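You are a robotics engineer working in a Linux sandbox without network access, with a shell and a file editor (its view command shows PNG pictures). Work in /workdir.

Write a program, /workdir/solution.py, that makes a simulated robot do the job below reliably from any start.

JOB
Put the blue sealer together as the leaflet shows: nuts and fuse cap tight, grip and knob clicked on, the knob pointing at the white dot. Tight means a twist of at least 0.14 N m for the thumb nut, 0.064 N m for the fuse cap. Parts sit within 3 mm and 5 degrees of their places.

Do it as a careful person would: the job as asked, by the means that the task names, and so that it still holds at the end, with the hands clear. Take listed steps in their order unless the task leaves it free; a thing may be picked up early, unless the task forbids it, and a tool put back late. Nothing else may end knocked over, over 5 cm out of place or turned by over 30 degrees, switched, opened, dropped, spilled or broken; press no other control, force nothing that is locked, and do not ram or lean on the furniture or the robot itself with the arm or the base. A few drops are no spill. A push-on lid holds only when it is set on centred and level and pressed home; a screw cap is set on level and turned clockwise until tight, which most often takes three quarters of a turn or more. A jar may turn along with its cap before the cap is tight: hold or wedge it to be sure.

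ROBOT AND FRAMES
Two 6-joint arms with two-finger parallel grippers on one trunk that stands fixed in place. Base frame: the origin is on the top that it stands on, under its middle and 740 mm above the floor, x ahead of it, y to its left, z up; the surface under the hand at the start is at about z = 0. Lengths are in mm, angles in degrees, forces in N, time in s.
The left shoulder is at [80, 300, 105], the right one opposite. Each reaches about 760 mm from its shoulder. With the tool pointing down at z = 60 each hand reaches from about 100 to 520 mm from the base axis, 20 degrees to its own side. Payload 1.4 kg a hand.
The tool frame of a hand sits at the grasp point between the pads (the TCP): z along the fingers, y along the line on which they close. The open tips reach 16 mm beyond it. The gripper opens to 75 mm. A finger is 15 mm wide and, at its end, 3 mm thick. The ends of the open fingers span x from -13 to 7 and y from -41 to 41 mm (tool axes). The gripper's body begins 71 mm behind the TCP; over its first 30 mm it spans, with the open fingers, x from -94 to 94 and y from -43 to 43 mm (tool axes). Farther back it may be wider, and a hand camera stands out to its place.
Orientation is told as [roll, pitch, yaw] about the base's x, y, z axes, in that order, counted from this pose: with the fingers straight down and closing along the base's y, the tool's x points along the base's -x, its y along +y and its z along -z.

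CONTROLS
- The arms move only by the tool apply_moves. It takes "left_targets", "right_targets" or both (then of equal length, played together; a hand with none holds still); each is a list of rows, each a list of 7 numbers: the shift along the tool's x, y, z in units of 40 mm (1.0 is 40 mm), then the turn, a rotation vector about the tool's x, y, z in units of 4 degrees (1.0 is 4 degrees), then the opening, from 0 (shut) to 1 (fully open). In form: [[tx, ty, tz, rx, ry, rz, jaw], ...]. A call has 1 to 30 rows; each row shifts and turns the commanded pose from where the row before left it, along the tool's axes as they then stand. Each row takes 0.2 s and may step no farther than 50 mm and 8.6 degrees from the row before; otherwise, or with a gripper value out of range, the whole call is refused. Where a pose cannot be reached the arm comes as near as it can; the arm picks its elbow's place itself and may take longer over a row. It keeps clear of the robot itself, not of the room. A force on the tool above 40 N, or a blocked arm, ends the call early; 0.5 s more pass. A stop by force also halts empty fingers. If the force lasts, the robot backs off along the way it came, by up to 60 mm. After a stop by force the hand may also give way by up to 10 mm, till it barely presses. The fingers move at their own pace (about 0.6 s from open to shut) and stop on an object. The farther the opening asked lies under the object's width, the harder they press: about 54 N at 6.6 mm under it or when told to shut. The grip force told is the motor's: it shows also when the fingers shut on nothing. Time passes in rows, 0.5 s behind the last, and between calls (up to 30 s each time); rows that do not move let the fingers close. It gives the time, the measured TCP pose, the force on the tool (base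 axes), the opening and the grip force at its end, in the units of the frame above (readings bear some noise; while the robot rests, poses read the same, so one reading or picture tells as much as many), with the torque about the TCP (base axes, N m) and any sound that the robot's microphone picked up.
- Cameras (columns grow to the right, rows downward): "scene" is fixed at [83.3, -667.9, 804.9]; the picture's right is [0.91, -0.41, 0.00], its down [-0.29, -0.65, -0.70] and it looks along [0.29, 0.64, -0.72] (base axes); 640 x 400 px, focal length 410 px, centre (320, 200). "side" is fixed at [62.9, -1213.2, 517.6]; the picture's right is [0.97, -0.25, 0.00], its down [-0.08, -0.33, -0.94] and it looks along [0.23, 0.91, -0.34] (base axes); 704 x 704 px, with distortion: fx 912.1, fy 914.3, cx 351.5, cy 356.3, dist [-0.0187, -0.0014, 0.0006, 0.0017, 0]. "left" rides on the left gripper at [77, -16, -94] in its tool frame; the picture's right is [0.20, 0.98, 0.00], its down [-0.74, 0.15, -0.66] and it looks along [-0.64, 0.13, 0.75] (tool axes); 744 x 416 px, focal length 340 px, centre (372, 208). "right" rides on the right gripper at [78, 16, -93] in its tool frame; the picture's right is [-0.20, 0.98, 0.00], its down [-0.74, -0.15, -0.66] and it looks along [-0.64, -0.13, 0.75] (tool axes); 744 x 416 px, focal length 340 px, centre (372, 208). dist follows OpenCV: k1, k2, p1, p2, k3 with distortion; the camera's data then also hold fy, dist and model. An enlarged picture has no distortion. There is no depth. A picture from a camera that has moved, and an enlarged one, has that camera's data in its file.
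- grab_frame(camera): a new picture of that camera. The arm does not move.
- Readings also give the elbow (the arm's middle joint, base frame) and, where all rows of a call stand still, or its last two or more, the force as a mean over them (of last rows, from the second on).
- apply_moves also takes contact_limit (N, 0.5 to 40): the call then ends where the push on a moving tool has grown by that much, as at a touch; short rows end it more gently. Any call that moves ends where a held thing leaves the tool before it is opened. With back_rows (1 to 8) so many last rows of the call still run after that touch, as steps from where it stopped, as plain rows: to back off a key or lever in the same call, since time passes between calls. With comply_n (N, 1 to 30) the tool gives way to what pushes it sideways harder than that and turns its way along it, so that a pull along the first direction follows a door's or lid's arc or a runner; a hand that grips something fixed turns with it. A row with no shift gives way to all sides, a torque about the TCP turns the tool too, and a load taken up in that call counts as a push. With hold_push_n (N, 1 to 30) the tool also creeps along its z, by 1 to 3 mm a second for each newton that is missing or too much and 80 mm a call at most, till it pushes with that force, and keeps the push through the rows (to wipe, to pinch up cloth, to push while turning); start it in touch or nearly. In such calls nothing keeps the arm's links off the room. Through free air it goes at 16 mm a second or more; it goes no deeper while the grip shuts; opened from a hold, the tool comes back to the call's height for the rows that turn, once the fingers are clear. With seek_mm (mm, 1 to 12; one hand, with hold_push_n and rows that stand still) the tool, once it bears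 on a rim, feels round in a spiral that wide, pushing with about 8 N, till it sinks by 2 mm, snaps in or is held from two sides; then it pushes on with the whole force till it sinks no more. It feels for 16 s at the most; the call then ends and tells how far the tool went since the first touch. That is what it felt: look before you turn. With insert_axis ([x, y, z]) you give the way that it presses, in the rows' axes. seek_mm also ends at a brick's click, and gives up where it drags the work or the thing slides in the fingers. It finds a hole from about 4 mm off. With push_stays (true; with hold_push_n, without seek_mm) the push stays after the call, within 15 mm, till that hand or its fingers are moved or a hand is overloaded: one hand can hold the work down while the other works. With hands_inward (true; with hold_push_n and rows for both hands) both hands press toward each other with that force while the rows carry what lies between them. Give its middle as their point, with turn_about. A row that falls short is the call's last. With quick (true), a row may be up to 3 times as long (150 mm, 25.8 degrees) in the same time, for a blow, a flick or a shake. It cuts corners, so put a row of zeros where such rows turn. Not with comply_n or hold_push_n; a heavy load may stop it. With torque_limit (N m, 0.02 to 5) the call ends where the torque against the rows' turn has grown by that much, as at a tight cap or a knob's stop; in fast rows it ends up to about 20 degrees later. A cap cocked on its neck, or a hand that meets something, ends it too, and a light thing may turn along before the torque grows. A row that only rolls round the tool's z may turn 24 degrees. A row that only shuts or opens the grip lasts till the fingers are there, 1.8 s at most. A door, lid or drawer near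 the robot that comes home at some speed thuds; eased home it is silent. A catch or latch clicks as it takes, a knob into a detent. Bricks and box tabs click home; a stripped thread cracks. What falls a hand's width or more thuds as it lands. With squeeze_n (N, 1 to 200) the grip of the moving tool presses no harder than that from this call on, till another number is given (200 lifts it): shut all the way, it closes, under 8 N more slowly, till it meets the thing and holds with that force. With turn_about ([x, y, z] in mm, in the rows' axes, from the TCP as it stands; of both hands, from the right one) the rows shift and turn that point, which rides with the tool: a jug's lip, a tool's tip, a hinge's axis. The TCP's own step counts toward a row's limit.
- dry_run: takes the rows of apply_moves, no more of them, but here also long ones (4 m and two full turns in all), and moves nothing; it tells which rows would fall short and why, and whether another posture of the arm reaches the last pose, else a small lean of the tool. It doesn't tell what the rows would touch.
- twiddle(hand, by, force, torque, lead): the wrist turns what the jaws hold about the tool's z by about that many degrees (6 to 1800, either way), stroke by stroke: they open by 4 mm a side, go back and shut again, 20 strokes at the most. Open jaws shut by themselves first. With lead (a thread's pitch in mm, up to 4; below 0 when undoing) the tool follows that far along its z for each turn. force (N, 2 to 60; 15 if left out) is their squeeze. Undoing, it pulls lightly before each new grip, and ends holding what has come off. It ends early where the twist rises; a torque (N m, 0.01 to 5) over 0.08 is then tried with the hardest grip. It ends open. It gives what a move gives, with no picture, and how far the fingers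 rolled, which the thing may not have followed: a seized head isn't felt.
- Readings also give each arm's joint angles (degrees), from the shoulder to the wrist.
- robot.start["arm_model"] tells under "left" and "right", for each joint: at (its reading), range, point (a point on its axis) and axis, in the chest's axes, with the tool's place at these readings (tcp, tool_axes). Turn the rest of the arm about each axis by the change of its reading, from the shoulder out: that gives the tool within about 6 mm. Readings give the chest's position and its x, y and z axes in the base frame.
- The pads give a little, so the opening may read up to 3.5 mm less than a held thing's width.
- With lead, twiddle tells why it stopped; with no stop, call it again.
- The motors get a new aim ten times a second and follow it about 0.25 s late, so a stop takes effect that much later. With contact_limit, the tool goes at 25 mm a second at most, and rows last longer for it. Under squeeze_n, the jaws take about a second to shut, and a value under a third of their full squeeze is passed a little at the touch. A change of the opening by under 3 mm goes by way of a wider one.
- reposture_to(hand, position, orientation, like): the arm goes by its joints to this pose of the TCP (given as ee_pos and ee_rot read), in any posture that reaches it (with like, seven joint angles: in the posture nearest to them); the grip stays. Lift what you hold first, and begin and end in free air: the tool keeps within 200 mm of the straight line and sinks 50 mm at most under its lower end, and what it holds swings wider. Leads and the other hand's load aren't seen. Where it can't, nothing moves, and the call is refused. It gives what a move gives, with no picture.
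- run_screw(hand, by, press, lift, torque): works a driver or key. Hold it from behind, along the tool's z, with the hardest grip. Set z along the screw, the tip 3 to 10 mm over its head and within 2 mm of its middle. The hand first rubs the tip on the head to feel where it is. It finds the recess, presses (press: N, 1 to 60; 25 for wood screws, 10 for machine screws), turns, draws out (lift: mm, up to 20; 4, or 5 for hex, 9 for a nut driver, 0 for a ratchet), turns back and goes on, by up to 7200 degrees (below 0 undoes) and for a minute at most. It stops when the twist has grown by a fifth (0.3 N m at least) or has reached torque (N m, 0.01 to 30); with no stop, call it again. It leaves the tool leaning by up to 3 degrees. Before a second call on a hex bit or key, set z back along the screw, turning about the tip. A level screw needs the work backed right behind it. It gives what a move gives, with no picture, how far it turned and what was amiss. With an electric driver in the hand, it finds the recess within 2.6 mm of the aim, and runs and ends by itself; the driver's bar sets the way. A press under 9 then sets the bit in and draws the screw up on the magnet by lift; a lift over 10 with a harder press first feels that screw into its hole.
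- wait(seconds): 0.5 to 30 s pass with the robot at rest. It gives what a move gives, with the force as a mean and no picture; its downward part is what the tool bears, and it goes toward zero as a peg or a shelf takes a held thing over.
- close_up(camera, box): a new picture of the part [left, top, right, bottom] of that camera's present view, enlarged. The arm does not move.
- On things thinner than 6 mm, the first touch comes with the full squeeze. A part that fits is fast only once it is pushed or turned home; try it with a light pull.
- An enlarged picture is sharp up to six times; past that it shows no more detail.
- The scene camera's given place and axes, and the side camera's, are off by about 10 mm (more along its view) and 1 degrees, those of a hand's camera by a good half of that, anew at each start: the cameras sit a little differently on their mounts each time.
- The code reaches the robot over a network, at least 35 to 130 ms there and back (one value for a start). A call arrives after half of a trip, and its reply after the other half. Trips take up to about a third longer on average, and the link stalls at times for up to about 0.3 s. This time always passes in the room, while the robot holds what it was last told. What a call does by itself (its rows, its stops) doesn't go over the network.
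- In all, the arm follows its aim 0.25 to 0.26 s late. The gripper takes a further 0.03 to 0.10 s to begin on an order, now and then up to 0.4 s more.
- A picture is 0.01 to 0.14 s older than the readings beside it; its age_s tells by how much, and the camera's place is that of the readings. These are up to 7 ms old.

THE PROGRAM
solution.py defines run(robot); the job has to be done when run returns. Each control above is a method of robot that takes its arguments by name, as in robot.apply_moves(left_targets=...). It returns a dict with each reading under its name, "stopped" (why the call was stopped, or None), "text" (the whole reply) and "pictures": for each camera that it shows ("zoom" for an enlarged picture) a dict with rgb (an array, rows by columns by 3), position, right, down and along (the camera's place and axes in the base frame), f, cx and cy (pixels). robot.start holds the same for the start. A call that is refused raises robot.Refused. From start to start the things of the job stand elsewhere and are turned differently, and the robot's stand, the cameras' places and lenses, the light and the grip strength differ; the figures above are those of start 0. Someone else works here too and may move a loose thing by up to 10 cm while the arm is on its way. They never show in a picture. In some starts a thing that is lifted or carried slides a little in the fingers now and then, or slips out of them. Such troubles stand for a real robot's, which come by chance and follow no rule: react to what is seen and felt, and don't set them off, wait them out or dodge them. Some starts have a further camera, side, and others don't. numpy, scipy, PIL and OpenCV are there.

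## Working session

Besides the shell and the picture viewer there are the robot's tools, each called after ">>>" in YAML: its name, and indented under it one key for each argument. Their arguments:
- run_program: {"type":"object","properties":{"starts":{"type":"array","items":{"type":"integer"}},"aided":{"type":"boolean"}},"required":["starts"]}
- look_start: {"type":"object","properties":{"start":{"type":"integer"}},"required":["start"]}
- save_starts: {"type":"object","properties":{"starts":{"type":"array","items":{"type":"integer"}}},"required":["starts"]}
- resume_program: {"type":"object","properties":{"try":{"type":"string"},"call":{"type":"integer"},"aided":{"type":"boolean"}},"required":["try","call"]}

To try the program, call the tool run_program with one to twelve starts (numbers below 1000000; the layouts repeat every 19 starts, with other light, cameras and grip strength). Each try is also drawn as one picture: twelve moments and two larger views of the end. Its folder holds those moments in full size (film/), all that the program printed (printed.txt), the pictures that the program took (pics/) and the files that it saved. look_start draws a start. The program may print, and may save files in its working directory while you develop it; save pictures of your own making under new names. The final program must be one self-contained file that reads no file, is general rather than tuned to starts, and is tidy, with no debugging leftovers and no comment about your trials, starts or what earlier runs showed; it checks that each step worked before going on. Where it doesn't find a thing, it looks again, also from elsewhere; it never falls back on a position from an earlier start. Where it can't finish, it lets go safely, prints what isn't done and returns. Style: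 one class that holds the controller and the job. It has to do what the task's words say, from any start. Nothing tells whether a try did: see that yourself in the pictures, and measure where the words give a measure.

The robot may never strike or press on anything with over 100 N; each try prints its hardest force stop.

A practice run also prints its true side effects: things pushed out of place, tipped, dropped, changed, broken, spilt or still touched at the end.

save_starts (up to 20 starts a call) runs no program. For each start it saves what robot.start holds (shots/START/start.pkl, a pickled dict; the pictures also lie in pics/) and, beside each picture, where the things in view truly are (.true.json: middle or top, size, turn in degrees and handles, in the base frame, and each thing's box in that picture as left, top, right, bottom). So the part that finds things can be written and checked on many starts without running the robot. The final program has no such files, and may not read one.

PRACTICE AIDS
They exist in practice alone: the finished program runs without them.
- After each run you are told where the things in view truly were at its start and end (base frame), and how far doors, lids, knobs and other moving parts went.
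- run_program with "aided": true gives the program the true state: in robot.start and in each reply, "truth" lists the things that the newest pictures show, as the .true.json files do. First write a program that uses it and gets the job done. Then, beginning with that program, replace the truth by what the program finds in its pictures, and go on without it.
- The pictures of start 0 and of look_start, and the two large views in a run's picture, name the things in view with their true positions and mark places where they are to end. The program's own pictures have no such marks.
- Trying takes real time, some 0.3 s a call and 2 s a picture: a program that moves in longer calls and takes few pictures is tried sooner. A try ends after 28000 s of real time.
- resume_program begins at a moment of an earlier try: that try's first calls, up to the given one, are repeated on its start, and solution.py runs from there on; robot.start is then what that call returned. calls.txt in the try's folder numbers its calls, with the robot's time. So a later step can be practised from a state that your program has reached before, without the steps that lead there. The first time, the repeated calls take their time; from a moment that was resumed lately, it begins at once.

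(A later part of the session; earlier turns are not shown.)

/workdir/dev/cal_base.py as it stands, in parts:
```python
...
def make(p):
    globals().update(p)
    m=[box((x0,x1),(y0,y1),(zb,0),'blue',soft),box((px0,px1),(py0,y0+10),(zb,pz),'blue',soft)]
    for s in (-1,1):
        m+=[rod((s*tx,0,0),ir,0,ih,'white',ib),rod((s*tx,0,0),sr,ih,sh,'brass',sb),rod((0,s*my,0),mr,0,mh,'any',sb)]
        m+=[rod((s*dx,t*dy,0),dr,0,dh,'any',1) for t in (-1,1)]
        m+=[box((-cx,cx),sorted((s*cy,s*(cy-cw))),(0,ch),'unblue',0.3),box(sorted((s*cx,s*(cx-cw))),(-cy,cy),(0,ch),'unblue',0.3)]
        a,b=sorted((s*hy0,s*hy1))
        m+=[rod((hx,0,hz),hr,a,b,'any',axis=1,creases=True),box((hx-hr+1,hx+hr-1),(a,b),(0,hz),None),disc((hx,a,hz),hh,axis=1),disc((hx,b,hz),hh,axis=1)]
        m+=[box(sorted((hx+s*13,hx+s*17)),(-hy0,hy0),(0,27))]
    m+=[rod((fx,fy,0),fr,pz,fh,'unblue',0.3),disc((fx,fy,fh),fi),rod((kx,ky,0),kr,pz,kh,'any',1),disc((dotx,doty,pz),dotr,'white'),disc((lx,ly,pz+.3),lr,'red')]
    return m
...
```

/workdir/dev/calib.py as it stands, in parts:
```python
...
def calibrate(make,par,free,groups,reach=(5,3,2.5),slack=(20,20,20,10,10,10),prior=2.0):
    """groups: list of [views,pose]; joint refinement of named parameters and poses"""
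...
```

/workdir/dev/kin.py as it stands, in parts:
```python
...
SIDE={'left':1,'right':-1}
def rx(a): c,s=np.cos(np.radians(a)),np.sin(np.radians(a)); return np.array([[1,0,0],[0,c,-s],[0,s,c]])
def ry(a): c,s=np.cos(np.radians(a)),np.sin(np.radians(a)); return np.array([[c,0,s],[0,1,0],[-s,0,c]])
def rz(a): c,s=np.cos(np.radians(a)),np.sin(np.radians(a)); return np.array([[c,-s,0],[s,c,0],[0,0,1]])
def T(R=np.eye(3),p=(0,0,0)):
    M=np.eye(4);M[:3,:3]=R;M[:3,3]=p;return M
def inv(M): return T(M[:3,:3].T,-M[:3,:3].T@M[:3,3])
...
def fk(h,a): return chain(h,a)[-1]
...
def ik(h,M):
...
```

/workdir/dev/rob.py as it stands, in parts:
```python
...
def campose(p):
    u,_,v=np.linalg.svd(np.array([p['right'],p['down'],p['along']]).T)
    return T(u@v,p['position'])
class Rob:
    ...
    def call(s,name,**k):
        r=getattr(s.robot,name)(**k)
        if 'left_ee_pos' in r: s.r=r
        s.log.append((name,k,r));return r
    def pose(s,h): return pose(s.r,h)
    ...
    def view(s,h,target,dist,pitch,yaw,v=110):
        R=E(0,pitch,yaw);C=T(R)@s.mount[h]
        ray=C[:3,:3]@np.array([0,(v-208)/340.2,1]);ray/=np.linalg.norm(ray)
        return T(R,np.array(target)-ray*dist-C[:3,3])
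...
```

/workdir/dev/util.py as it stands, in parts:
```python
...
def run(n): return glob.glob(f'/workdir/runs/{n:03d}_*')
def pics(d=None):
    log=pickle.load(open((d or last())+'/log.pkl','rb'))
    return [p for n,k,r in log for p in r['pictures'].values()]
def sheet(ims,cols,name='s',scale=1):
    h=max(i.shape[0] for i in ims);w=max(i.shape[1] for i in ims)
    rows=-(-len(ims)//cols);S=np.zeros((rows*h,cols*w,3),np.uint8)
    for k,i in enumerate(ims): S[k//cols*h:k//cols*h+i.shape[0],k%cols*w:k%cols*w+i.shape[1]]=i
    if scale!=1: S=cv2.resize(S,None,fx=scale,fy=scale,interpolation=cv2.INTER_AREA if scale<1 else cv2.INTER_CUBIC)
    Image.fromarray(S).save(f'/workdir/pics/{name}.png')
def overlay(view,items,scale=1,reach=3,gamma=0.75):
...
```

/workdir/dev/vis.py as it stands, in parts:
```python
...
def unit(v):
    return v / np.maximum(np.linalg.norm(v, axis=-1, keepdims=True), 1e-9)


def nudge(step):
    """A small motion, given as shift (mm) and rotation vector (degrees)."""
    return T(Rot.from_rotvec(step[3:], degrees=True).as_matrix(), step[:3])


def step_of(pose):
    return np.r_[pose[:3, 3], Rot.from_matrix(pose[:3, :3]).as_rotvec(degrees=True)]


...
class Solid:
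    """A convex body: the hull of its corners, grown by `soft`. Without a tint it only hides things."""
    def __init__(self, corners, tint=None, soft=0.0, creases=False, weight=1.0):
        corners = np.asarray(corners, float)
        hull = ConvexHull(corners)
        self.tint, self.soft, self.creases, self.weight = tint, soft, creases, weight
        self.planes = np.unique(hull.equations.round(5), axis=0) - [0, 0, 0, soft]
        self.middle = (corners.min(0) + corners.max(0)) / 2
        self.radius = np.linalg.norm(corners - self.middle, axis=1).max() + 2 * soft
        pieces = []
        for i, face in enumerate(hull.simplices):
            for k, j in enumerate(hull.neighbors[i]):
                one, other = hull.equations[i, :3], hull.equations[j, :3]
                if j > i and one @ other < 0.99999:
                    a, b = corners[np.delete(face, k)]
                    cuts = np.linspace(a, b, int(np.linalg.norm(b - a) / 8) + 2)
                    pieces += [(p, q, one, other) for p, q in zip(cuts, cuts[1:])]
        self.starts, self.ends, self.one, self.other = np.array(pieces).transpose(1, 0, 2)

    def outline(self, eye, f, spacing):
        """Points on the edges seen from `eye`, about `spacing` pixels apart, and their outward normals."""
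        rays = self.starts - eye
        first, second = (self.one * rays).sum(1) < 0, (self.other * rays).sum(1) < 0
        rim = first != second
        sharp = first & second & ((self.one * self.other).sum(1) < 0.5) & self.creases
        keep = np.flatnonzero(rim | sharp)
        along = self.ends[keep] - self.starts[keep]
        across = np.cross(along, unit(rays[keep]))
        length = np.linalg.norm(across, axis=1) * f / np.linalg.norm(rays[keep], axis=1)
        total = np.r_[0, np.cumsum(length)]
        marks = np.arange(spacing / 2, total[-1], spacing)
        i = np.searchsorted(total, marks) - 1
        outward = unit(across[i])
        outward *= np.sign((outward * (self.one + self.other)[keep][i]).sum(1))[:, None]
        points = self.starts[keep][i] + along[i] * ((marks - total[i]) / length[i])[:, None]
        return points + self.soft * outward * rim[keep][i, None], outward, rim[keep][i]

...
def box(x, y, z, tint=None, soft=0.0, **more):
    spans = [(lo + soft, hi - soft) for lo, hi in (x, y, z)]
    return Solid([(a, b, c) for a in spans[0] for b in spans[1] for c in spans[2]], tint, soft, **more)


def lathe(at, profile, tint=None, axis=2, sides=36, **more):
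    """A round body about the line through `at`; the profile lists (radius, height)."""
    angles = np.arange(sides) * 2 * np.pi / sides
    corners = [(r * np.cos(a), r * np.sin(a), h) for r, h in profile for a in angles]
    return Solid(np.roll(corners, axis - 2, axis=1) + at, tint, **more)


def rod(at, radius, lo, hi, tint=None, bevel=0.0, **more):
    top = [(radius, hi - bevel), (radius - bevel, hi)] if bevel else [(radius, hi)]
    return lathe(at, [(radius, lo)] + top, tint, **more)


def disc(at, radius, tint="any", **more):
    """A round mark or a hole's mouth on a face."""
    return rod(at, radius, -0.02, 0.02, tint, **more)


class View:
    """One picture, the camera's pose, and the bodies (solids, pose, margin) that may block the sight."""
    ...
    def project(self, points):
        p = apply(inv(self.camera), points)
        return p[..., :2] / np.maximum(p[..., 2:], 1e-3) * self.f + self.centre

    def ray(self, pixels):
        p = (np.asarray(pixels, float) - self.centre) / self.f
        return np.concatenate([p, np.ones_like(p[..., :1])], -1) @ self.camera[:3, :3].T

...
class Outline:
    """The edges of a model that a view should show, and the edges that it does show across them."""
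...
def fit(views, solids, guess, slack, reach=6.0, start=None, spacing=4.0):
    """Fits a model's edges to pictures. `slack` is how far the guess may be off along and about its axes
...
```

View /workdir/pics/s.png

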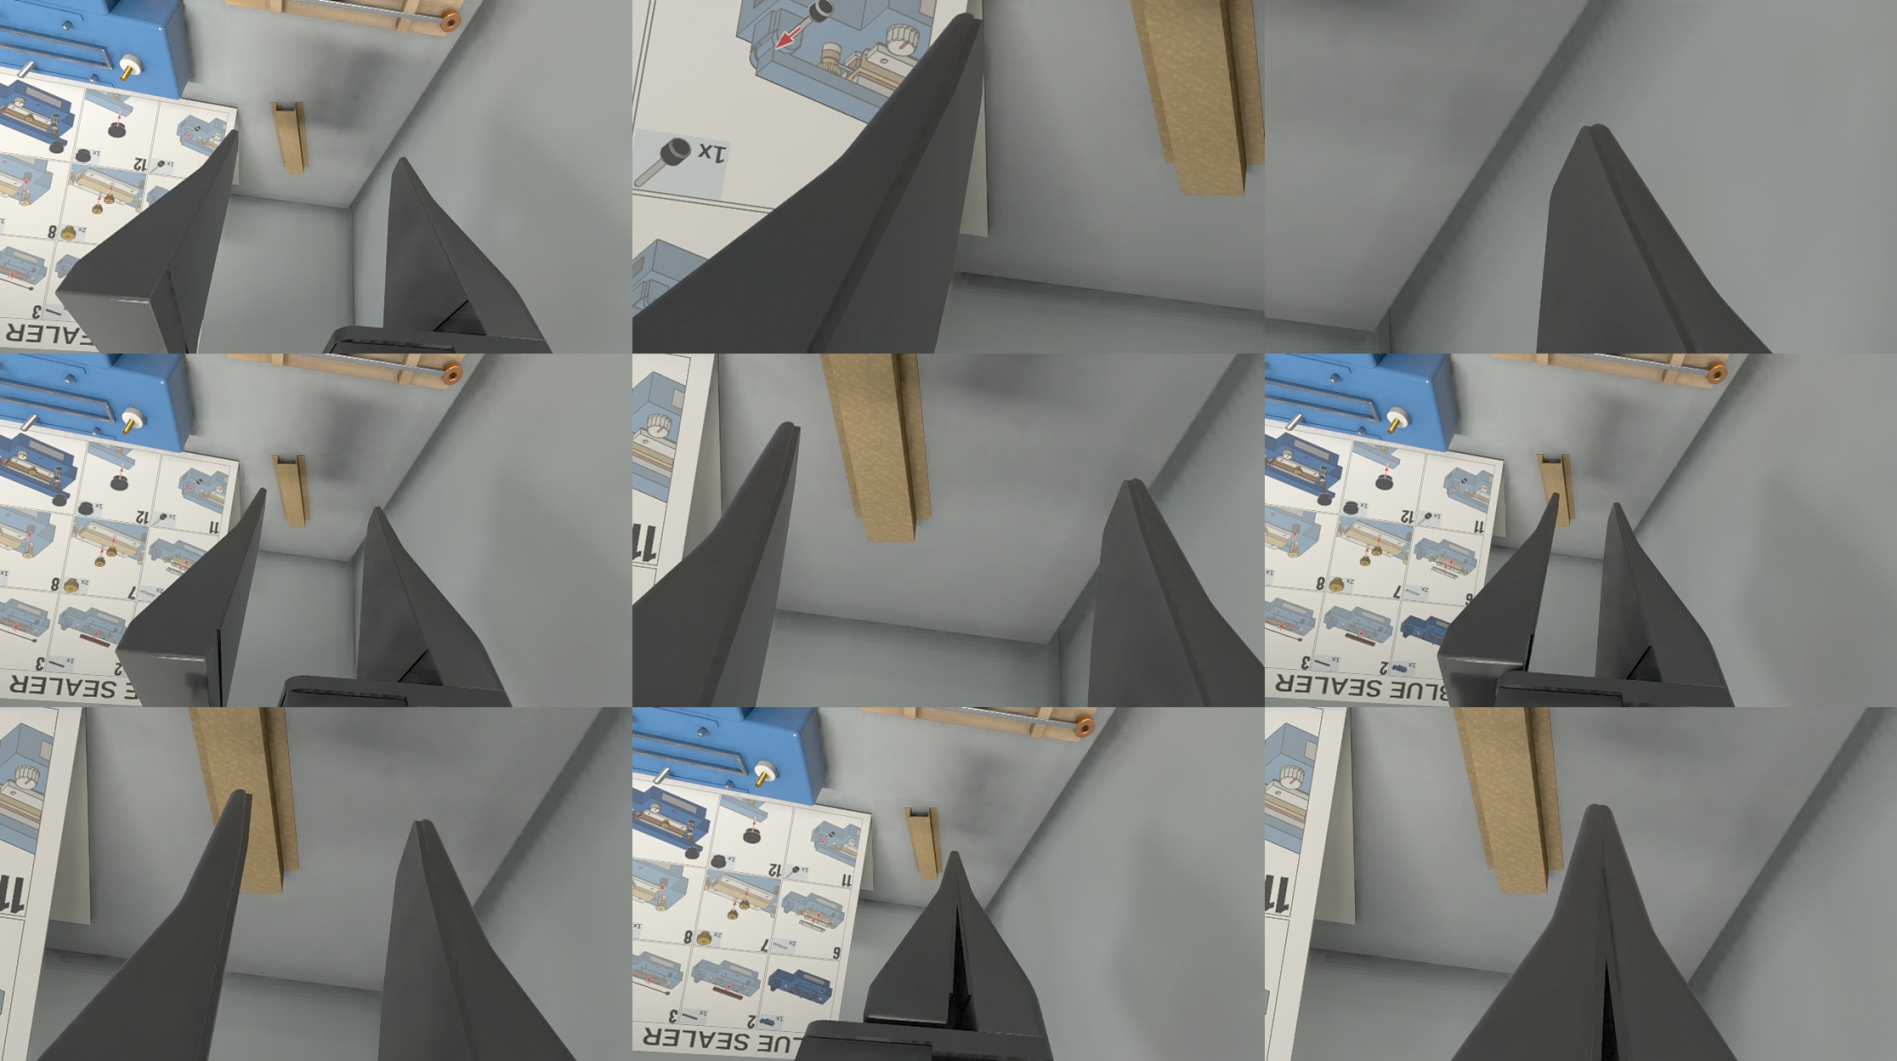

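```bash
cd /workdir/dev; cat > tri2.py <<'E'
from util import *; from rob import *; from vis import *
np.set_printoptions(precision=1,suppress=True)
P=[p for p in pics(run(7)[0]) if p['tag']=='finger'][9:]
F={'+tipin':{2:(1584,126),4:(1124,481),6:(414,822)},'+far':{2:(1552,192),4:(1103,532),6:(397,876)},'+tipout':{2:(1607,128),4:(1142,482),6:(432,823),8:(1611,809)},
'+kink':{2:(1715,292),4:(1211,605),6:(491,945),8:(1652,921)},'+out2':{0:(520,291),3:(474,622),5:(1704,635),7:(1029,977)},
'-tipin':{1:(982,19),4:(800,427),6:(252,795)},'-tipout':{1:(956,17),4:(780,426),6:(233,793),8:(1589,808)},'-kink':{1:(843,157),4:(719,533),6:(175,907),8:(1553,924)},
'-out2':{0:(78,262),3:(134,620),5:(1451,631),7:(878,985)},'-out3':{0:(56,291),3:(116,650),5:(1439,657),7:(869,1012)},'-in3':{0:(150,300),3:(205,657),5:(1524,665),7:(947,1020)},'-in4':{0:(170,272),3:(219,628),5:(1533,635)}}
for k,d in F.items():
    A=np.zeros((3,3));b=np.zeros(3)
    for i,(u,v) in d.items():
        p=P[i];V=View(p,inv(pose(p['r'],'left'))@campose(p))
        r=unit(V.ray([(u-i%3*632.4)/.85,(v-i//3*353.6)/.85]));o=V.camera[:3,3]-[0,(1 if k[0]=='+' else -1)*p['r']['left_grip_width']/2,0]
        M=np.eye(3)-np.outer(r,r);A+=M;b+=M@o
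    print(k,np.linalg.solve(A,b))
E
python3 tri2.py
python3 - <<'E'
import re
s=open('vis.py').read()
a=s.index('        pieces = []');b=s.index('    def outline')
s=s[:a]+'''        face, gone = np.nonzero(hull.neighbors > np.arange(len(hull.neighbors))[:, None])
        one, other = hull.equations[face, :3], hull.equations[hull.neighbors[face, gone], :3]
        a, b = (corners[hull.simplices[face, (gone + k) % 3]] for k in (1, 2))
        cuts = (np.linalg.norm(b - a, axis=1) // 8 + 1).astype(int) * ((one * other).sum(1) < 0.99999)
        edge = np.repeat(np.arange(len(cuts)), cuts)
        piece = (b - a)[edge] / cuts[edge, None]
        self.starts = a[edge] + piece * (np.arange(len(edge)) - (np.cumsum(cuts) - cuts)[edge])[:, None]
        self.ends, self.one, self.other = self.starts + piece, one[edge], other[edge]

'''+s[b:]
open('vis.py','w').write(s)
E
cat > acq.py <<'E'
from vis import *
def shift_search(view,solids,pose,span=40,turns=(-4,-2,0,2,4)):
    """dev: coarse alignment by turning the camera"""
    best=None
    for a in turns:
        C=view.camera;p0=C@T(rz(a))@inv(C)@pose
        o=Outline(view,solids,p0,span*1.2,6)
        g=np.arange(-span,span+1,2.);du,dv=[x.ravel() for x in np.meshgrid(g,g)]
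        S=cv2.GaussianBlur(o.strength.astype(np.float32),(13,1),2.0)
        idx=np.clip(np.rint(o.normals@[du,dv]).astype(int)+S.shape[1]//2,0,S.shape[1]-1)
        sc=np.take_along_axis(S,idx,1).mean(0);k=sc.argmax()
        if best is None or sc[k]>best[0]: best=(sc[k],C@T(ry(np.degrees(du[k]/view.f))@rx(-np.degrees(dv[k]/view.f))@rz(a))@inv(C)@pose)
    return best[1]
E
cat > cal_base2.py <<'E'
from cal_base import *; from rob import *; from acq import *
import time
par,G5=pickle.load(open('base5.pkl','rb'))
par.update(hx=142.5,hz=30,hr=13,hy0=14.5,hy1=22.5,hh=3.5,ch=3.5,cw=2.2,cy=10,mr=2.4,mh=17,dh=7,kh=12,soft=3,x0=-125,x1=165)
m=make(par)
B=T(rz(-92),(393,136,0))@T(p=(-20,24,46))
P=[p for p in pics(run(7)[0]) if p['tag'].startswith('base') or p['tag']=='hyst']
G=[];meta=[]
for p in P:
    if p['f']<400: G.append([[View(p,np.eye(4))],inv(campose(p))@B]);meta.append(p)
    else: G[-1][0].append(View(p,np.eye(4)))
t=time.time();sc=[]
for g in G:
    st=shift_search(g[0][0],m,g[1]);g[1],s=fit(g[0][:1],m,st,(20,20,20,5,5,5),8);sc.append(s)
print(np.round(sc,2),time.time()-t)
P5=pics(run(5)[0])
GG=[g for g,s in zip(G,sc) if len(g[0])>1 and s>.5]+[[[View(p,np.eye(4)) for p in P5[4*i:4*i+4]],G5[i]] for i in range(6)]
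free=[k for k in par if k not in('tx','ib','sb')]
calibrate(make,par,free,GG,(8,6,5,4,3,3,3))
m=make(par)
for g in G: g[1],s=fit(g[0],m,g[1],(20,20,20,5,5,5),4)
pickle.dump((par,[(p['tag'],p['r'],campose(p),g[1]) for g,p in zip(G,meta)],[g[1] for g in GG[-6:]]),open('base7.pkl','wb'))
sheet([overlay(g[0][j],[(m,g[1])]) for g,j in ((GG[0],1),(GG[3],1),(GG[9],1),(GG[12],2),(GG[-6],1),(GG[-5],1))],2)
E
time python3 cal_base2.py
```

```text
+tipin [ 4.6  2.4 14.4]
+far [-6.1  2.7 14.6]
+tipout [ 7.   3.7 11.2]
+kink [  8.3   8.  -15.1]
+out2 [ 14.   18.7 -52.6]
-tipin [ 4.4  2.2 14.1]
-tipout [ 6.3 -0.2 10.8]
-kink [  5.2  -4.8 -13.3]
-out2 [  9.8 -19.8 -57.3]
-out3 [  8.9 -20.6 -63.7]
-in3 [  7.8  -2.  -63.3]
-in4 [  4.4  -1.2 -54. ]
[0.54 0.66 0.3  0.7  0.6  0.69 0.28 0.27 0.43 0.39 0.44 0.47 0.58 0.5
 0.87 0.81 0.73 0.68 0.73 0.62 0.69 0.79 0.66 0.6  0.64 0.65 0.68 0.61
 0.72 0.69 0.68 0.69 0.71 0.71 0.71 0.72 0.71 0.7  0.72 0.71 0.7  0.71
 0.7  0.69 0.7  0.68 0.69 0.69 0.68 0.71 0.72 0.71] 12.497002363204956
x0=-124.76(0.07) x1=164.64(0.06) y0=-40.69(0.04) y1=38.78(0.05) zb=-48.49(0.09) soft=5.34(0.09) px0=-85.24(0.07) px1=86.17(0.04) py0=-88.39(0.03) pz=-0.30(0.05) ir=7.99(0.02) ih=6.68(0.04) sr=2.33(0.02) sh=23.36(0.07) my=25.57(0.02) mh=17.57(0.06) mr=2.41(0.01) dx=52.00(0.02) dy=25.69(0.02) dh=5.96(0.05) dr=2.41(0.02) fx=-57.84(0.03) fy=-62.29(0.03) fr=7.95(0.02) fh=15.58(0.05) fi=3.73(0.02) kx=55.07(0.03) ky=-62.21(0.03) kr=2.97(0.02) kh=10.86(0.07) dotx=55.11(0.05) doty=-81.98(0.05) dotr=2.47(0.03) lx=5.08(0.04) ly=-72.28(0.03) lr=4.05(0.02) cx=73.08(0.02) cy=9.55(0.01) cw=1.49(0.02) ch=4.31(0.03) hx=143.14(0.03) hz=28.52(0.04) hr=12.97(0.02) hy0=14.48(0.03) hy1=22.26(0.03) hh=3.14(0.04)
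scores [0.58 0.58 0.65 0.66 0.66 0.64 0.65 0.58 0.61 0.64 0.63 0.65 0.7  0.86
 0.78 0.86]
real	1m30.616s
user	1m50.222s
sys	0m5.961s
```

View /workdir/pics/s.png

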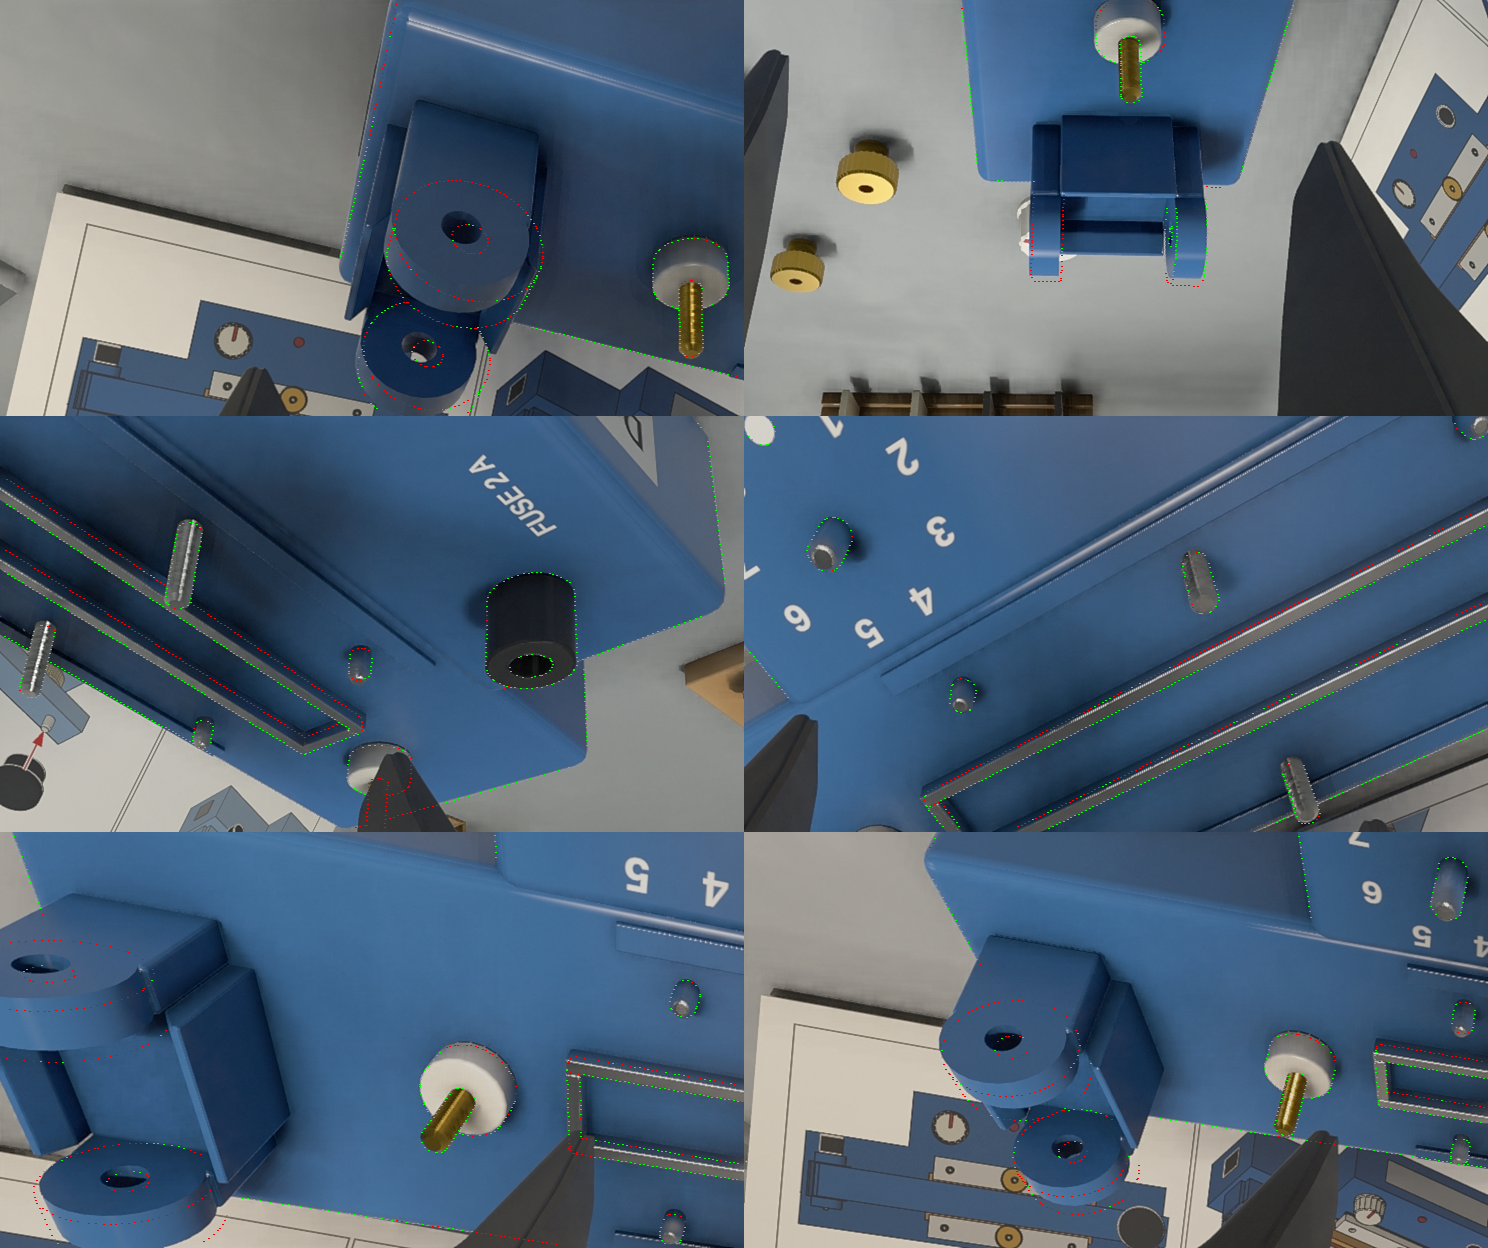

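```bash
cd /workdir/dev; python3 - <<'E'
s=open('cal_base.py').read()
s=s.replace("(0,ch),'unblue',0.3)","(0,ch))").replace("rod((hx,0,hz),hr,a,b,'any',axis=1,creases=True)","rod((hx,0,hz),hr,a,b,HT,axis=1,creases=True)").replace("disc((hx,a,hz),hh,axis=1),disc((hx,b,hz),hh,axis=1)","disc((hx,a,hz),hh,HT,axis=1),disc((hx,b,hz),hh,HT,axis=1)")
s=s.replace("    m=[box((x0","    HT=p.get('HT')\n    m=[box((x0")
open('cal_base.py','w').write(s)
E
cat > cal_base3.py <<'E'
from cal_base import *; from rob import *; from acq import *
np.set_printoptions(precision=2,suppress=True)
par,D,G5=pickle.load(open('base7.pkl','rb'))
par.update(y0=-40,y1=40,x0=-125,x1=165,soft=4,my=26,dy=26,py0=-88,px0=-85,px1=85,pz=0,zb=-47,ih=7,fy=-62,ky=-62,ly=-72,doty=-82)
P=[p for p in pics(run(7)[0]) if p['tag'].startswith('base')]
G=[]
for p in P:
    if p['f']<400: G.append([[View(p,np.eye(4))],D[len(G)][3]])
    else: G[-1][0].append(View(p,np.eye(4)))
P5=pics(run(5)[0]);m=make(par)
GG=[g for g in G if len(g[0])>1]+[[[View(p,np.eye(4)) for p in P5[4*i:4*i+4]],G5[i]] for i in range(6)]
ok=[]
for g in GG:
    g[1],s=fit(g[0][:1],m,g[1],(20,20,20,5,5,5),5);g[1],s=fit(g[0],m,g[1],(20,20,20,5,5,5),8)
    if s>.6: ok.append(g)
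free=[k for k in par if k not in('tx','ib','sb','cx','cy','cw','ch') and k[0]!='h']
calibrate(make,par,free,ok,(6,4,4,3,3,3,3))
pickle.dump((par,ok),open('base8.pkl','wb'))
def tri(obs):
    A=np.zeros((3,3));b=np.zeros(3)
    for g,j,u,v in obs:
        C=inv(g[1]);r=unit(C[:3,:3]@g[0][j].ray([u,v]));M=np.eye(3)-np.outer(r,r);A+=M;b+=M@C[:3,3]
    return np.linalg.solve(A,b)
print(tri([(GG[0],1,461,227),(GG[-6],1,40,132),(GG[-5],1,259,207)]),tri([(GG[0],1,419,347),(GG[-6],1,125,343),(GG[-5],1,323,315)]))
print('cheek base',tri([(GG[0],1,537,133),(GG[-6],1,220,90),(GG[-5],1,358,122)]),tri([(GG[0],1,415,100),(GG[-6],1,72,62),(GG[-5],1,246,105)]))
print('wall top',tri([(GG[-6],1,170,188),(GG[-5],1,344,233)]),tri([(GG[-6],1,220,350),(GG[-5],1,386,319)]))
E
time python3 cal_base3.py
```

```text
x0=-124.87(0.07) x1=164.79(0.05) y0=-40.02(0.04) y1=39.70(0.05) zb=-47.49(0.09) soft=4.30(0.08) px0=-84.88(0.06) px1=85.90(0.01) py0=-87.93(0.03) pz=0.02(0.05) ir=7.84(0.02) ih=7.92(0.04) sr=2.35(0.02) sh=24.37(0.07) my=25.51(0.02) mh=18.56(0.06) mr=2.42(0.01) dx=52.01(0.02) dy=25.51(0.02) dh=6.20(0.05) dr=2.41(0.01) fx=-57.95(0.03) fy=-62.09(0.03) fr=7.93(0.02) fh=16.02(0.06) fi=3.74(0.02) kx=55.00(0.03) ky=-62.09(0.03) kr=2.94(0.02) kh=11.43(0.07) dotx=55.03(0.05) doty=-81.83(0.05) dotr=2.46(0.03) lx=4.99(0.04) ly=-72.04(0.03) lr=4.05(0.02)
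scores [0.85 0.85 0.82 0.93 0.75 0.86 0.92 0.88 0.9  0.82 0.85 0.88 0.89 0.92
 0.92 0.93]
[144.98 -22.97  27.86] [144.87  14.76  27.93]
cheek base [133.33 -22.07  -0.57] [156.66 -22.27   0.03]
wall top [130.38 -16.01  25.76] [129.72  13.78  26.99]
real	0m56.637s
user	1m3.690s
sys	0m6.371s
```

```bash
cd /workdir/dev; cat > cal_base4.py <<'E'
from cal_base import *
par,ok=pickle.load(open('base8.pkl','rb'))
par.update(HT='any',hx=145,hz=28,hr=12.3,hy0=14.7,hy1=22.7,hh=3.5)
calibrate(make,par,['hx','hz','hr','hy0','hy1','hh'],ok,(5,4,3,3,3))
m=make(par)
sheet([overlay(g[0][j],[(m,g[1])])[:,:520] for g,j in ((ok[0],1),(ok[-6],1),(ok[-5],1))],3)
E
python3 cal_base4.py
```

```text
hx=145.01(0.02) hz=27.68(0.03) hr=12.02(0.02) hy0=14.97(0.02) hy1=22.99(0.02) hh=3.50(0.03)
scores [0.83 0.79 0.82 0.93 0.77 0.87 0.84 0.85 0.82 0.82 0.84 0.86 0.85 0.92
 0.92 0.93]
```

View /workdir/pics/s.png

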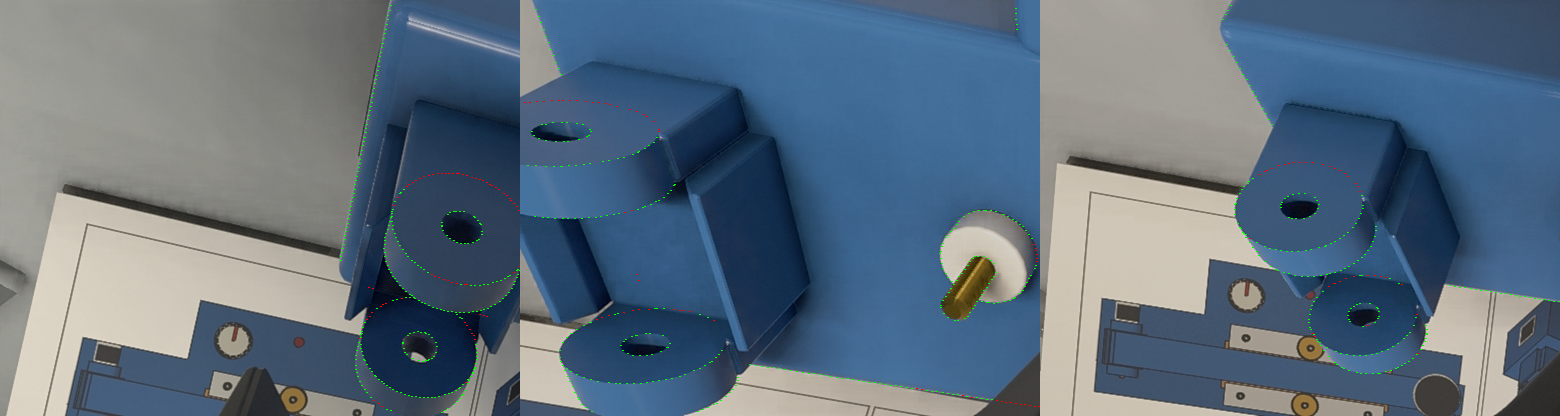

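```bash
cd /workdir/dev; cat > models.py <<'E'
from vis import *


def base_solids():
    """The sealer's base. Origin: on its top, midway between the terminals; x to the hinge, y to the back."""
    solids = [box((-125, 165), (-40, 39.9), (-47.5, 0), "blue", 4.3), box((-85, 85.9), (-88, -30), (-47.5, 0), "blue", 4.3),
              box((-73, 73), (-9.6, 9.6), (0, 4)), rod((-58, -62, 0), 7.95, 0, 16, "unblue", 0.3),
              disc((-58, -62, 16), 3.75), rod((55, -62, 0), 2.95, 0, 11.5, "any", 1),
              disc((55, -82, 0), 2.5, "white"), disc((5, -72, 0.3), 4, "red")]
    for side in (-1, 1):
        solids += [rod((92 * side, 0, 0), 7.9, 0, 8, "white", 0.4), rod((92 * side, 0, 0), 2.4, 8, 24.4, "brass", 0.7),
                   rod((0, 25.5 * side, 0), 2.4, 0, 18.6, "any", 0.7),
                   rod((52 * side, 25.5, 0), 2.4, 0, 6.2, "any", 1), rod((52 * side, -25.5, 0), 2.4, 0, 6.2, "any", 1),
                   box(sorted((145 + 12 * side, 145 + 15.5 * side)), (-15, 15), (0, 27))]
        cheek = [(145 + 12 * np.cos(a), y * side, 27.7 + 12 * np.sin(a)) for a in np.linspace(0, np.pi, 19) for y in (15, 23)]
        solids += [Solid(cheek + [(x, y * side, 0) for x in (133, 157) for y in (15, 23)], "any", creases=True),
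                   disc((145, 15 * side, 27.7), 3.5, axis=1), disc((145, 23 * side, 27.7), 3.5, axis=1)]
    return solids
E
cat > armerr.py <<'E'
from util import *; from rob import *; from models import *; from acq import *
np.set_printoptions(precision=2,suppress=True,linewidth=170)
m=base_solids()
par,D,G5=pickle.load(open('base7.pkl','rb'))
P=[p for p in pics(run(7)[0]) if p['tag'].startswith('base') or p['tag']=='hyst']
G=[]
for p in P:
    if p['f']<400: G.append([[View(p,np.eye(4))],D[len(G)][3],p])
    else: G[-1][0].append(View(p,np.eye(4)))
out=[]
B=T(rz(-92),(393,136,0))@T(p=(-20,24,50))
for g in G:
    best=max((fit(g[0][:1],m,x,(20,20,20,5,5,5),rc) for x,rc in ((g[1],6),(shift_search(g[0][0],m,inv(campose(g[2]))@B,70),10))),key=lambda t:t[1])
    a,s=fit(g[0][:1],m,best[0],(20,20,20,5,5,5),3)
    b,s2=fit(g[0],m,a,(20,20,20,5,5,5),5)
    p=g[2];h='right' if 'right' in p['tag'] else 'left'
    if len(g[0])>1: print(h,round(s,2),round(s2,2),step_of(inv(a)@b))
    out.append((p['tag'],h,{k:v for k,v in p['r'].items() if k!='pictures'},campose(p),b,s2))
print(np.array([o[-1] for o in out]))
pickle.dump(out,open('armerr7.pkl','wb'))
E
python3 armerr.py
cat > armerr2.py <<'E'
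from util import *; from rob import *; from vis import *
from scipy.optimize import least_squares
np.set_printoptions(precision=2,suppress=True,linewidth=170)
D=pickle.load(open('armerr7.pkl','rb'))
B=T(rz(-92),(393,136,0))@T(p=(-20,24,50))
for h in SIDE:
    S=[d for d in D if d[1]==h and d[0]!='hyst' and d[5]>.6]
    def res(x):
        out=[]
        for _,_,r,C,b,s in S:
            M=pose(r,h);mount=inv(M)@C;a=ik(h,M)
            Mt=fk(h,a+x[:6])@nudge(x[6:12])
            out.append(step_of(inv(Mt)@B@nudge(x[12:18])@inv(b)@inv(mount)))
        return np.array(out)
    f=lambda x:np.r_[(res(x)*[1,1,1,4,4,4]).ravel(),x[:6]/2,x[6:9]/4,x[9:12]/.6,x[12:18]/[.3,.3,.3,.01,.01,.3]]
    s=least_squares(f,np.zeros(18));print(h,len(S),s.x);print('raw',np.sqrt((res(0*s.x)**2).mean(0)),'fit',res(s.x).std(0))
    if h=='left':
        x=s.x
        for d in S:
            M=pose(d[2],h);Mt=B@nudge(x[12:18])@inv(d[4])@inv(inv(M)@d[3])@inv(nudge(x[6:12]))
            print(ik(h,M).round(0),ik(h,Mt)-ik(h,M))
S=[d for d in D if d[0]=='hyst'];h='left'
for d in S:
    M=pose(d[2],h);Mt=B@nudge(x[12:18])@inv(d[4])@inv(inv(M)@d[3])@inv(nudge(x[6:12]))
    if d is S[0]: M0,Mt0=M,Mt
    print(step_of(inv(M0)@M),(step_of(inv(Mt0)@Mt)-step_of(inv(M0)@M)))
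E
python3 armerr2.py
```

```text
right 0.86 0.85 [ 0.11 -0.11 -0.13 -0.07 -0.11 -0.07]
right 0.84 0.81 [-0.21  0.15 -0.17 -0.07 -0.02  0.07]
right 0.8 0.81 [ 0.18 -0.13 -0.04 -0.08 -0.09 -0.09]
right 0.82 0.81 [-0.04  0.04 -0.16 -0.06 -0.04  0.05]
right 0.82 0.76 [ 0.53 -0.5   0.12  0.14 -0.16  0.  ]
right 0.39 0.27 [-0.12 -0.1  -0.82 -0.4  -0.07  0.03]
right 0.82 0.8 [ 0.4  -0.19  0.26  0.12 -0.06  0.03]
left 0.92 0.92 [-0.09  0.04  0.35  0.04  0.13  0.  ]
left 0.79 0.77 [-0.22 -0.38  0.41 -0.41 -0.06 -0.06]
left 0.89 0.86 [-0.14 -0.16  0.23  0.09  0.01  0.01]
left 0.84 0.81 [-0.07 -0.11  0.06  0.01  0.03  0.05]
left 0.88 0.85 [ 0.05 -0.14  0.13 -0.02  0.   -0.02]
left 0.83 0.82 [ 0.02 -0.06  0.06  0.01 -0.04 -0.05]
left 0.87 0.83 [ 0.05 -0.05  0.14  0.11 -0.01  0.01]
[0.85 0.83 0.81 0.85 0.81 0.88 0.81 0.34 0.76 0.33 0.27 0.83 0.8  0.45 0.92 0.86 0.77 0.7  0.86 0.89 0.81 0.92 0.85 0.89 0.82 0.89 0.83 0.85 0.86 0.88 0.87 0.88 0.88
 0.87 0.89 0.88 0.87 0.85 0.87 0.87 0.87 0.87 0.87 0.88 0.88 0.88 0.88 0.87 0.88 0.87 0.87 0.88]
left 14 [-0.5  -1.54  1.77 -2.46 -0.43 -0.12  3.03 -2.2  -0.83 -0.36  0.7   0.05  0.17  0.47  0.08 -0.   -0.   -0.02]
raw [2.82 5.38 2.22 1.52 1.14 0.82] fit [0.71 0.92 1.71 0.13 0.16 0.14]
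[-26.  24. -21.  -7. -15. -76.] [-0.65 -2.    2.65 -3.03 -0.09  0.33]
[-13.   7.   2. -25. -11. -75.] [-0.59 -1.78  1.68 -2.18 -0.28 -0.1 ]
[-11.   8.   1. -17.  -9. -63.] [-0.65 -1.78  1.71 -2.31 -0.33 -0.03]
[-22.  19. -13. -12.  10. -46.] [-0.41 -1.85  2.4  -2.86 -0.7   0.04]
[ -5.  -7.  19. -36.  -8. -38.] [-0.27 -1.54  0.96 -1.63 -0.51 -0.5 ]
[-31.  20. -10. -25. -14. -26.] [-0.46 -1.5   1.98 -2.75 -0.41 -0.13]
[-23.   2.   8. -29.  -5. -23.] [-0.77 -1.49  1.33 -2.08 -0.44 -0.02]
[ -8.  11.  -3. -18.  -4.   7.] [-0.32 -1.5   1.43 -2.23 -0.29 -0.31]
[-33.  21. -16. -17. -12.  12.] [-0.55 -1.73  2.38 -3.09 -0.16 -0.04]
[-36.  20. -15. -20.   2.  17.] [-0.45 -1.57  2.12 -2.81 -0.48 -0.12]
[-33.  26. -20. -15.   3.  25.] [-0.61 -1.76  2.58 -3.15 -0.4  -0.11]
[-40.  32. -27. -13.  10.  28.] [-0.43 -2.04  3.22 -3.55 -0.62 -0.08]
[-31.   6.   9. -32.  20.  55.] [-0.4  -1.53  1.46 -2.1  -0.77 -0.37]
[-43.  15.  -4. -20.  25.  69.] [-0.46 -1.87  2.22 -2.68 -0.65 -0.16]
right 10 [-1.34  1.32 -0.6   2.17  0.8   3.9   2.93  1.4  -0.43  0.42  0.52 -0.38  0.16 -0.16 -0.07 -0.    0.   -0.27]
raw [10.39 11.54  5.73  1.08  3.25  3.42] fit [0.75 1.57 1.03 0.16 0.15 0.15]
[0. 0. 0. 0. 0. 0.] [0. 0. 0. 0. 0. 0.]
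[ 4.04  0.69  3.76 -0.2   1.    0.11] [-0.2   0.19  0.27 -0.04  0.09 -0.04]
[ 3.94  1.19  3.76 -0.3   1.1   0.01] [ 0.04 -0.22  0.2  -0.02  0.07  0.03]
[ 3.74  0.99  3.57 -0.2   1.    0.01] [-0.05 -0.16  0.3  -0.02  0.08 -0.01]
[ 2.12  0.99  1.88 -0.1   0.6   0.01] [ 0.1  -0.66  0.1   0.04  0.01  0.07]
[ 0.81  0.89  1.2  -0.1   0.4  -0.1 ] [ 0.07 -0.8   0.08  0.06  0.05  0.1 ]
[-2.89  0.17  0.64 -0.    0.1  -0.1 ] [ 0.37 -0.8   0.1   0.04 -0.05  0.13]
[-2.49 -0.72  0.22  0.    0.1   0.1 ] [ 0.16 -0.34  0.1   0.05  0.05  0.06]
[-1.49  1.97  1.84 -0.1   0.5   0.11] [ 0.15 -1.57  0.18  0.04 -0.09  0.17]
[-2.22  5.17  1.68 -0.1   0.4   0.  ] [-0.18 -0.98  0.12  0.03  0.04  0.13]
[-1.5   4.86  2.57 -0.1   0.6   0.11] [ 0.19 -0.83  0.24  0.03  0.06  0.12]
[-1.3   4.56  2.56 -0.1   0.6   0.11] [-0.04 -0.22  0.3   0.04  0.08  0.03]
[-0.79  3.37  2.45 -0.1   0.6   0.21] [-0.19  0.7   0.28  0.    0.03 -0.08]
[-0.89  2.37  2.34 -0.1   0.6   0.21] [-0.22  0.56  0.32  0.    0.   -0.09]
[-0.07 -0.82  2.19 -0.1   0.6   0.21] [-0.35  0.98  0.46  0.02  0.02 -0.11]
[-0.17 -0.03  2.3  -0.1   0.6   0.11] [-0.19  0.36  0.43  0.03  0.01 -0.03]
[-0.27  0.07  2.4  -0.1   0.6   0.11] [-0.22 -0.11  0.08  0.01  0.07  0.02]
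[-0.44 -0.15  4.7  -0.1   0.5   0.11] [0.12 0.04 0.16 0.04 0.12 0.02]
[-0.34 -0.35  4.7  -0.1   0.6   0.11] [ 0.03  0.27  0.16  0.04  0.12 -0.01]
[-0.34 -0.05  4.6  -0.1   0.6   0.11] [-0.04 -0.02  0.19  0.04  0.09  0.02]
[ 0.55  0.36  4.3  -0.1   0.8   0.11] [-0.21 -0.08  0.5   0.06  0.08  0.02]
[-0.07  0.47  2.91 -0.1   0.7   0.11] [ 0.02 -0.38  0.39  0.06  0.05  0.06]
[ 0.71  0.1   0.69 -0.2   0.8   0.11] [-0.01 -0.13  0.25  0.03 -0.06 -0.01]
[ 0.41  0.09  0.9  -0.1   0.8   0.11] [ 0.1  -0.21  0.13  0.04  0.05  0.01]
```

```bash
cd /workdir
cd dev; cat > cal_parts.py <<'E'
from util import *; from calib import *; from rob import *; from acq import *
import sys
P=pics(run(6)[0])
def nut(p): return [lathe((0,0,0),[(p['r']-p['b2'],p['z1']),(p['r'],p['z1']+p['b2']),(p['r'],18-p['b']),(p['rt'],18)],'brass'),rod((0,0,0),p['rc'],0,p['z1'],'brass'),disc((0,0,18),p['rh']),disc((0,0,18),p['rt'])]
def cap(p): return [lathe((0,0,0),[(p['r'],0),(p['r'],22-p['b']),(p['rt'],22)],'black'),disc((0,0,22),p['rt'])]
def knob(p): return [lathe((0,0,0),[(p['r'],p['z1']),(p['r2'],p['h']-.7),(p['r2']-.7,p['h'])],'any',creases=True),rod((0,0,0),13.5,0,p['z1'],'any'),box((p['a'],p['b']),(-p['w'],p['w']),(p['h'],p['h']+.3),'red')]
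def grip(p): return [lathe((0,0,0),[(p['r']-.5,p['z1']),(p['r'],p['z1']+.5),(p['r'],p['z2']),(p['r']-1.5,p['z2']+1.5),(12,p['z3']),(3,26)],'black'),rod((0,0,0),p['rc'],0,p['z1'],'black')]
def strip(p): return [box((-65,65),(-p['w'],p['w']),(0,p['h']),'any',.3,creases=True)]+[disc((x,0,p['h']),r) for x,r in ((-p['d'],p['r']),(0,p['r0']),(p['d'],p['r']))]
def bar(p): return [box((-70,70),(-7,7),(0,p['h']),'red',p['s'])]
def cover(p): return [box((-68,68),(-p['w'],p['w']),(0,p['h']),'brass',.1,creases=True),box((-68,68),(-p['f'],p['f']),(0,p['t']),'brass')]
def elem(p): return [s for x in (-92,92) for s in (rod((x,0,0),p['r'],0,p['h'],'red',.4),disc((x,0,p['h']),p['rh']))]+[box((-84,84),(-p['w'],p['w']),(p['z0'],p['z1']),'any')]
def fuse(p): return [rod((0,0,0),3,p['z0'],32,'blue',.5),rod((0,0,0),p['r'],0,p['z0'],'blue'),rod((0,0,0),p['rs'],0,p['hs'],'any',.4,creases=True),disc((0,0,p['hs']),p['rh'])]
def pin(p): return [lathe((0,0,0),[(p['r']-.8,-p['l']),(p['r'],-p['l']+.8),(p['r'],-.8),(p['r']-.8,0)],'black',axis=0),lathe((0,0,0),[(3,0),(3,p['s']-p['c']),(2,p['s'])],'any',axis=0)]
def arm(p): return [box((p['x0'],p['x1']),(-p['w'],p['w']),(p['z0'],p['z1']),'blue',p['s']),rod((p['px'],0,0),p['pr'],p['z1'],p['ph'],'unblue',1),rod((p['lx'],0,p['lz']),p['lr'],-p['lw'],p['lw'],'blue',axis=1),disc((p['lx'],-p['lw'],p['lz']),3.5,axis=1),box((p['q0'],p['q1']),(-p['qw'],p['qw']),(0,p['qh']),'red'),box((p['q0'],p['q1']),(-p['qw'],p['qw']),(p['qh'],p['z0']))]
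S={'nut':(nut,dict(r=10.7,z1=8,b=.8,b2=.5,rt=9.6,rc=6,rh=2.7),(293,-29,0),0),'cap':(cap,dict(r=9.7,b=1,rt=8.5),(173,-74,0),0),'knob':(knob,dict(r=12.7,r2=11.8,z1=2,h=16.7,a=1,b=11,w=1),(381,-129,0),-92),
'grip':(grip,dict(r=20,z1=13,z2=21.5,z3=25,rc=15),(228,-15,0),0),'strip':(strip,dict(w=10,h=8,d=52,r=3.2,r0=3.2),(403,-23,0),-89),'cover':(cover,dict(w=11,h=17,f=20.5,t=1),(574,512,0),54),
'elem':(elem,dict(r=8,h=8,rh=3.2,w=2.5,z0=6,z1=6.6),(392,503,14),-93),'fuse':(fuse,dict(z0=26,r=2.8,rs=8,hs=12,rh=3.8),(330,566,8),0),'pin':(pin,dict(r=9,l=14,s=50,c=1.5),(143+18*.82,248+18*.57,9),215),
'arm':(arm,dict(x0=-143,x1=143,w=14,z0=18,z1=36,s=2,px=-125,pr=4,ph=46,lx=133,lz=10,lr=10,lw=14,q0=-75,q1=55,qw=7,qh=4),(220,190,0),-91)}
ims=[]
for n in sys.argv[1:]:
    make,par,c,yaw=S[n];G=[];B=T(rz(yaw),c)
    if n=='pin': B=B@T(ry(7))
    for i,p in enumerate(P):
        if p['tag']==n and not(n=='pin' and G):
            views=[View(p,np.eye(4))]+([View(P[i-1],np.eye(4))] if n in('elem','arm','cover','strip') else [])
            x=shift_search(views[0],make(par),inv(campose(p))@B,130 if p['f']>900 else 50);sl=(15,15,15,3,3,8)
            x,s=max((fit(views,make(par),x@T(p=x[:3,:3].T@unit(x[:3,3])*d),sl,10) for d in (-14,-7,0,7,14)),key=lambda t:t[1]);G.append([views,x])
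    print(n);calibrate(make,par,list(par),G,(7,6,5,4,4,3,3,3,3),prior=1.5,slack=(15,15,15,2,2,5))
    for g in G:
        im=overlay(g[0][0],[(make(par),g[1])]);u=int(np.clip(g[0][0].project(g[1][:3,3])[0],200,544))
        ims.append(im if n in('elem','arm','cover','strip') else im[:,u-200:u+200])
sheet(ims,max(3,1650//ims[0].shape[1]),'s',.85)
E
python3 cal_parts.py nut cap knob grip fuse pin
```

```text
nut
r=11.19(0.07) z1=8.71(0.27) b=1.39(0.11) b2=0.47(0.32) rt=10.04(0.06) rc=6.38(0.09) rh=2.87(0.04)
scores [0.86 0.89 0.85]
cap
r=10.03(0.07) b=1.16(0.36) rt=9.77(0.07)
scores [0.6  0.34 0.63]
knob
r=12.57(0.04) r2=11.90(0.04) z1=0.97(0.08) h=14.19(0.10) a=0.30(0.13) b=10.64(0.14) w=1.06(0.03)
scores [0.74 0.73 0.69]
grip
r=19.62(0.59) z1=13.35(0.45) z2=20.95(0.65) z3=25.17(1.24) rc=15.72(0.48)
scores [0.78 0.76 0.58]
fuse
z0=25.16(0.28) r=2.90(0.04) rs=8.74(0.08) hs=11.79(0.13) rh=3.51(0.06)
scores [0.79 0.7  0.75]
pin
r=8.72(0.13) l=14.43(0.22) s=49.80(0.58) c=1.94(0.55)
scores [0.91]
```

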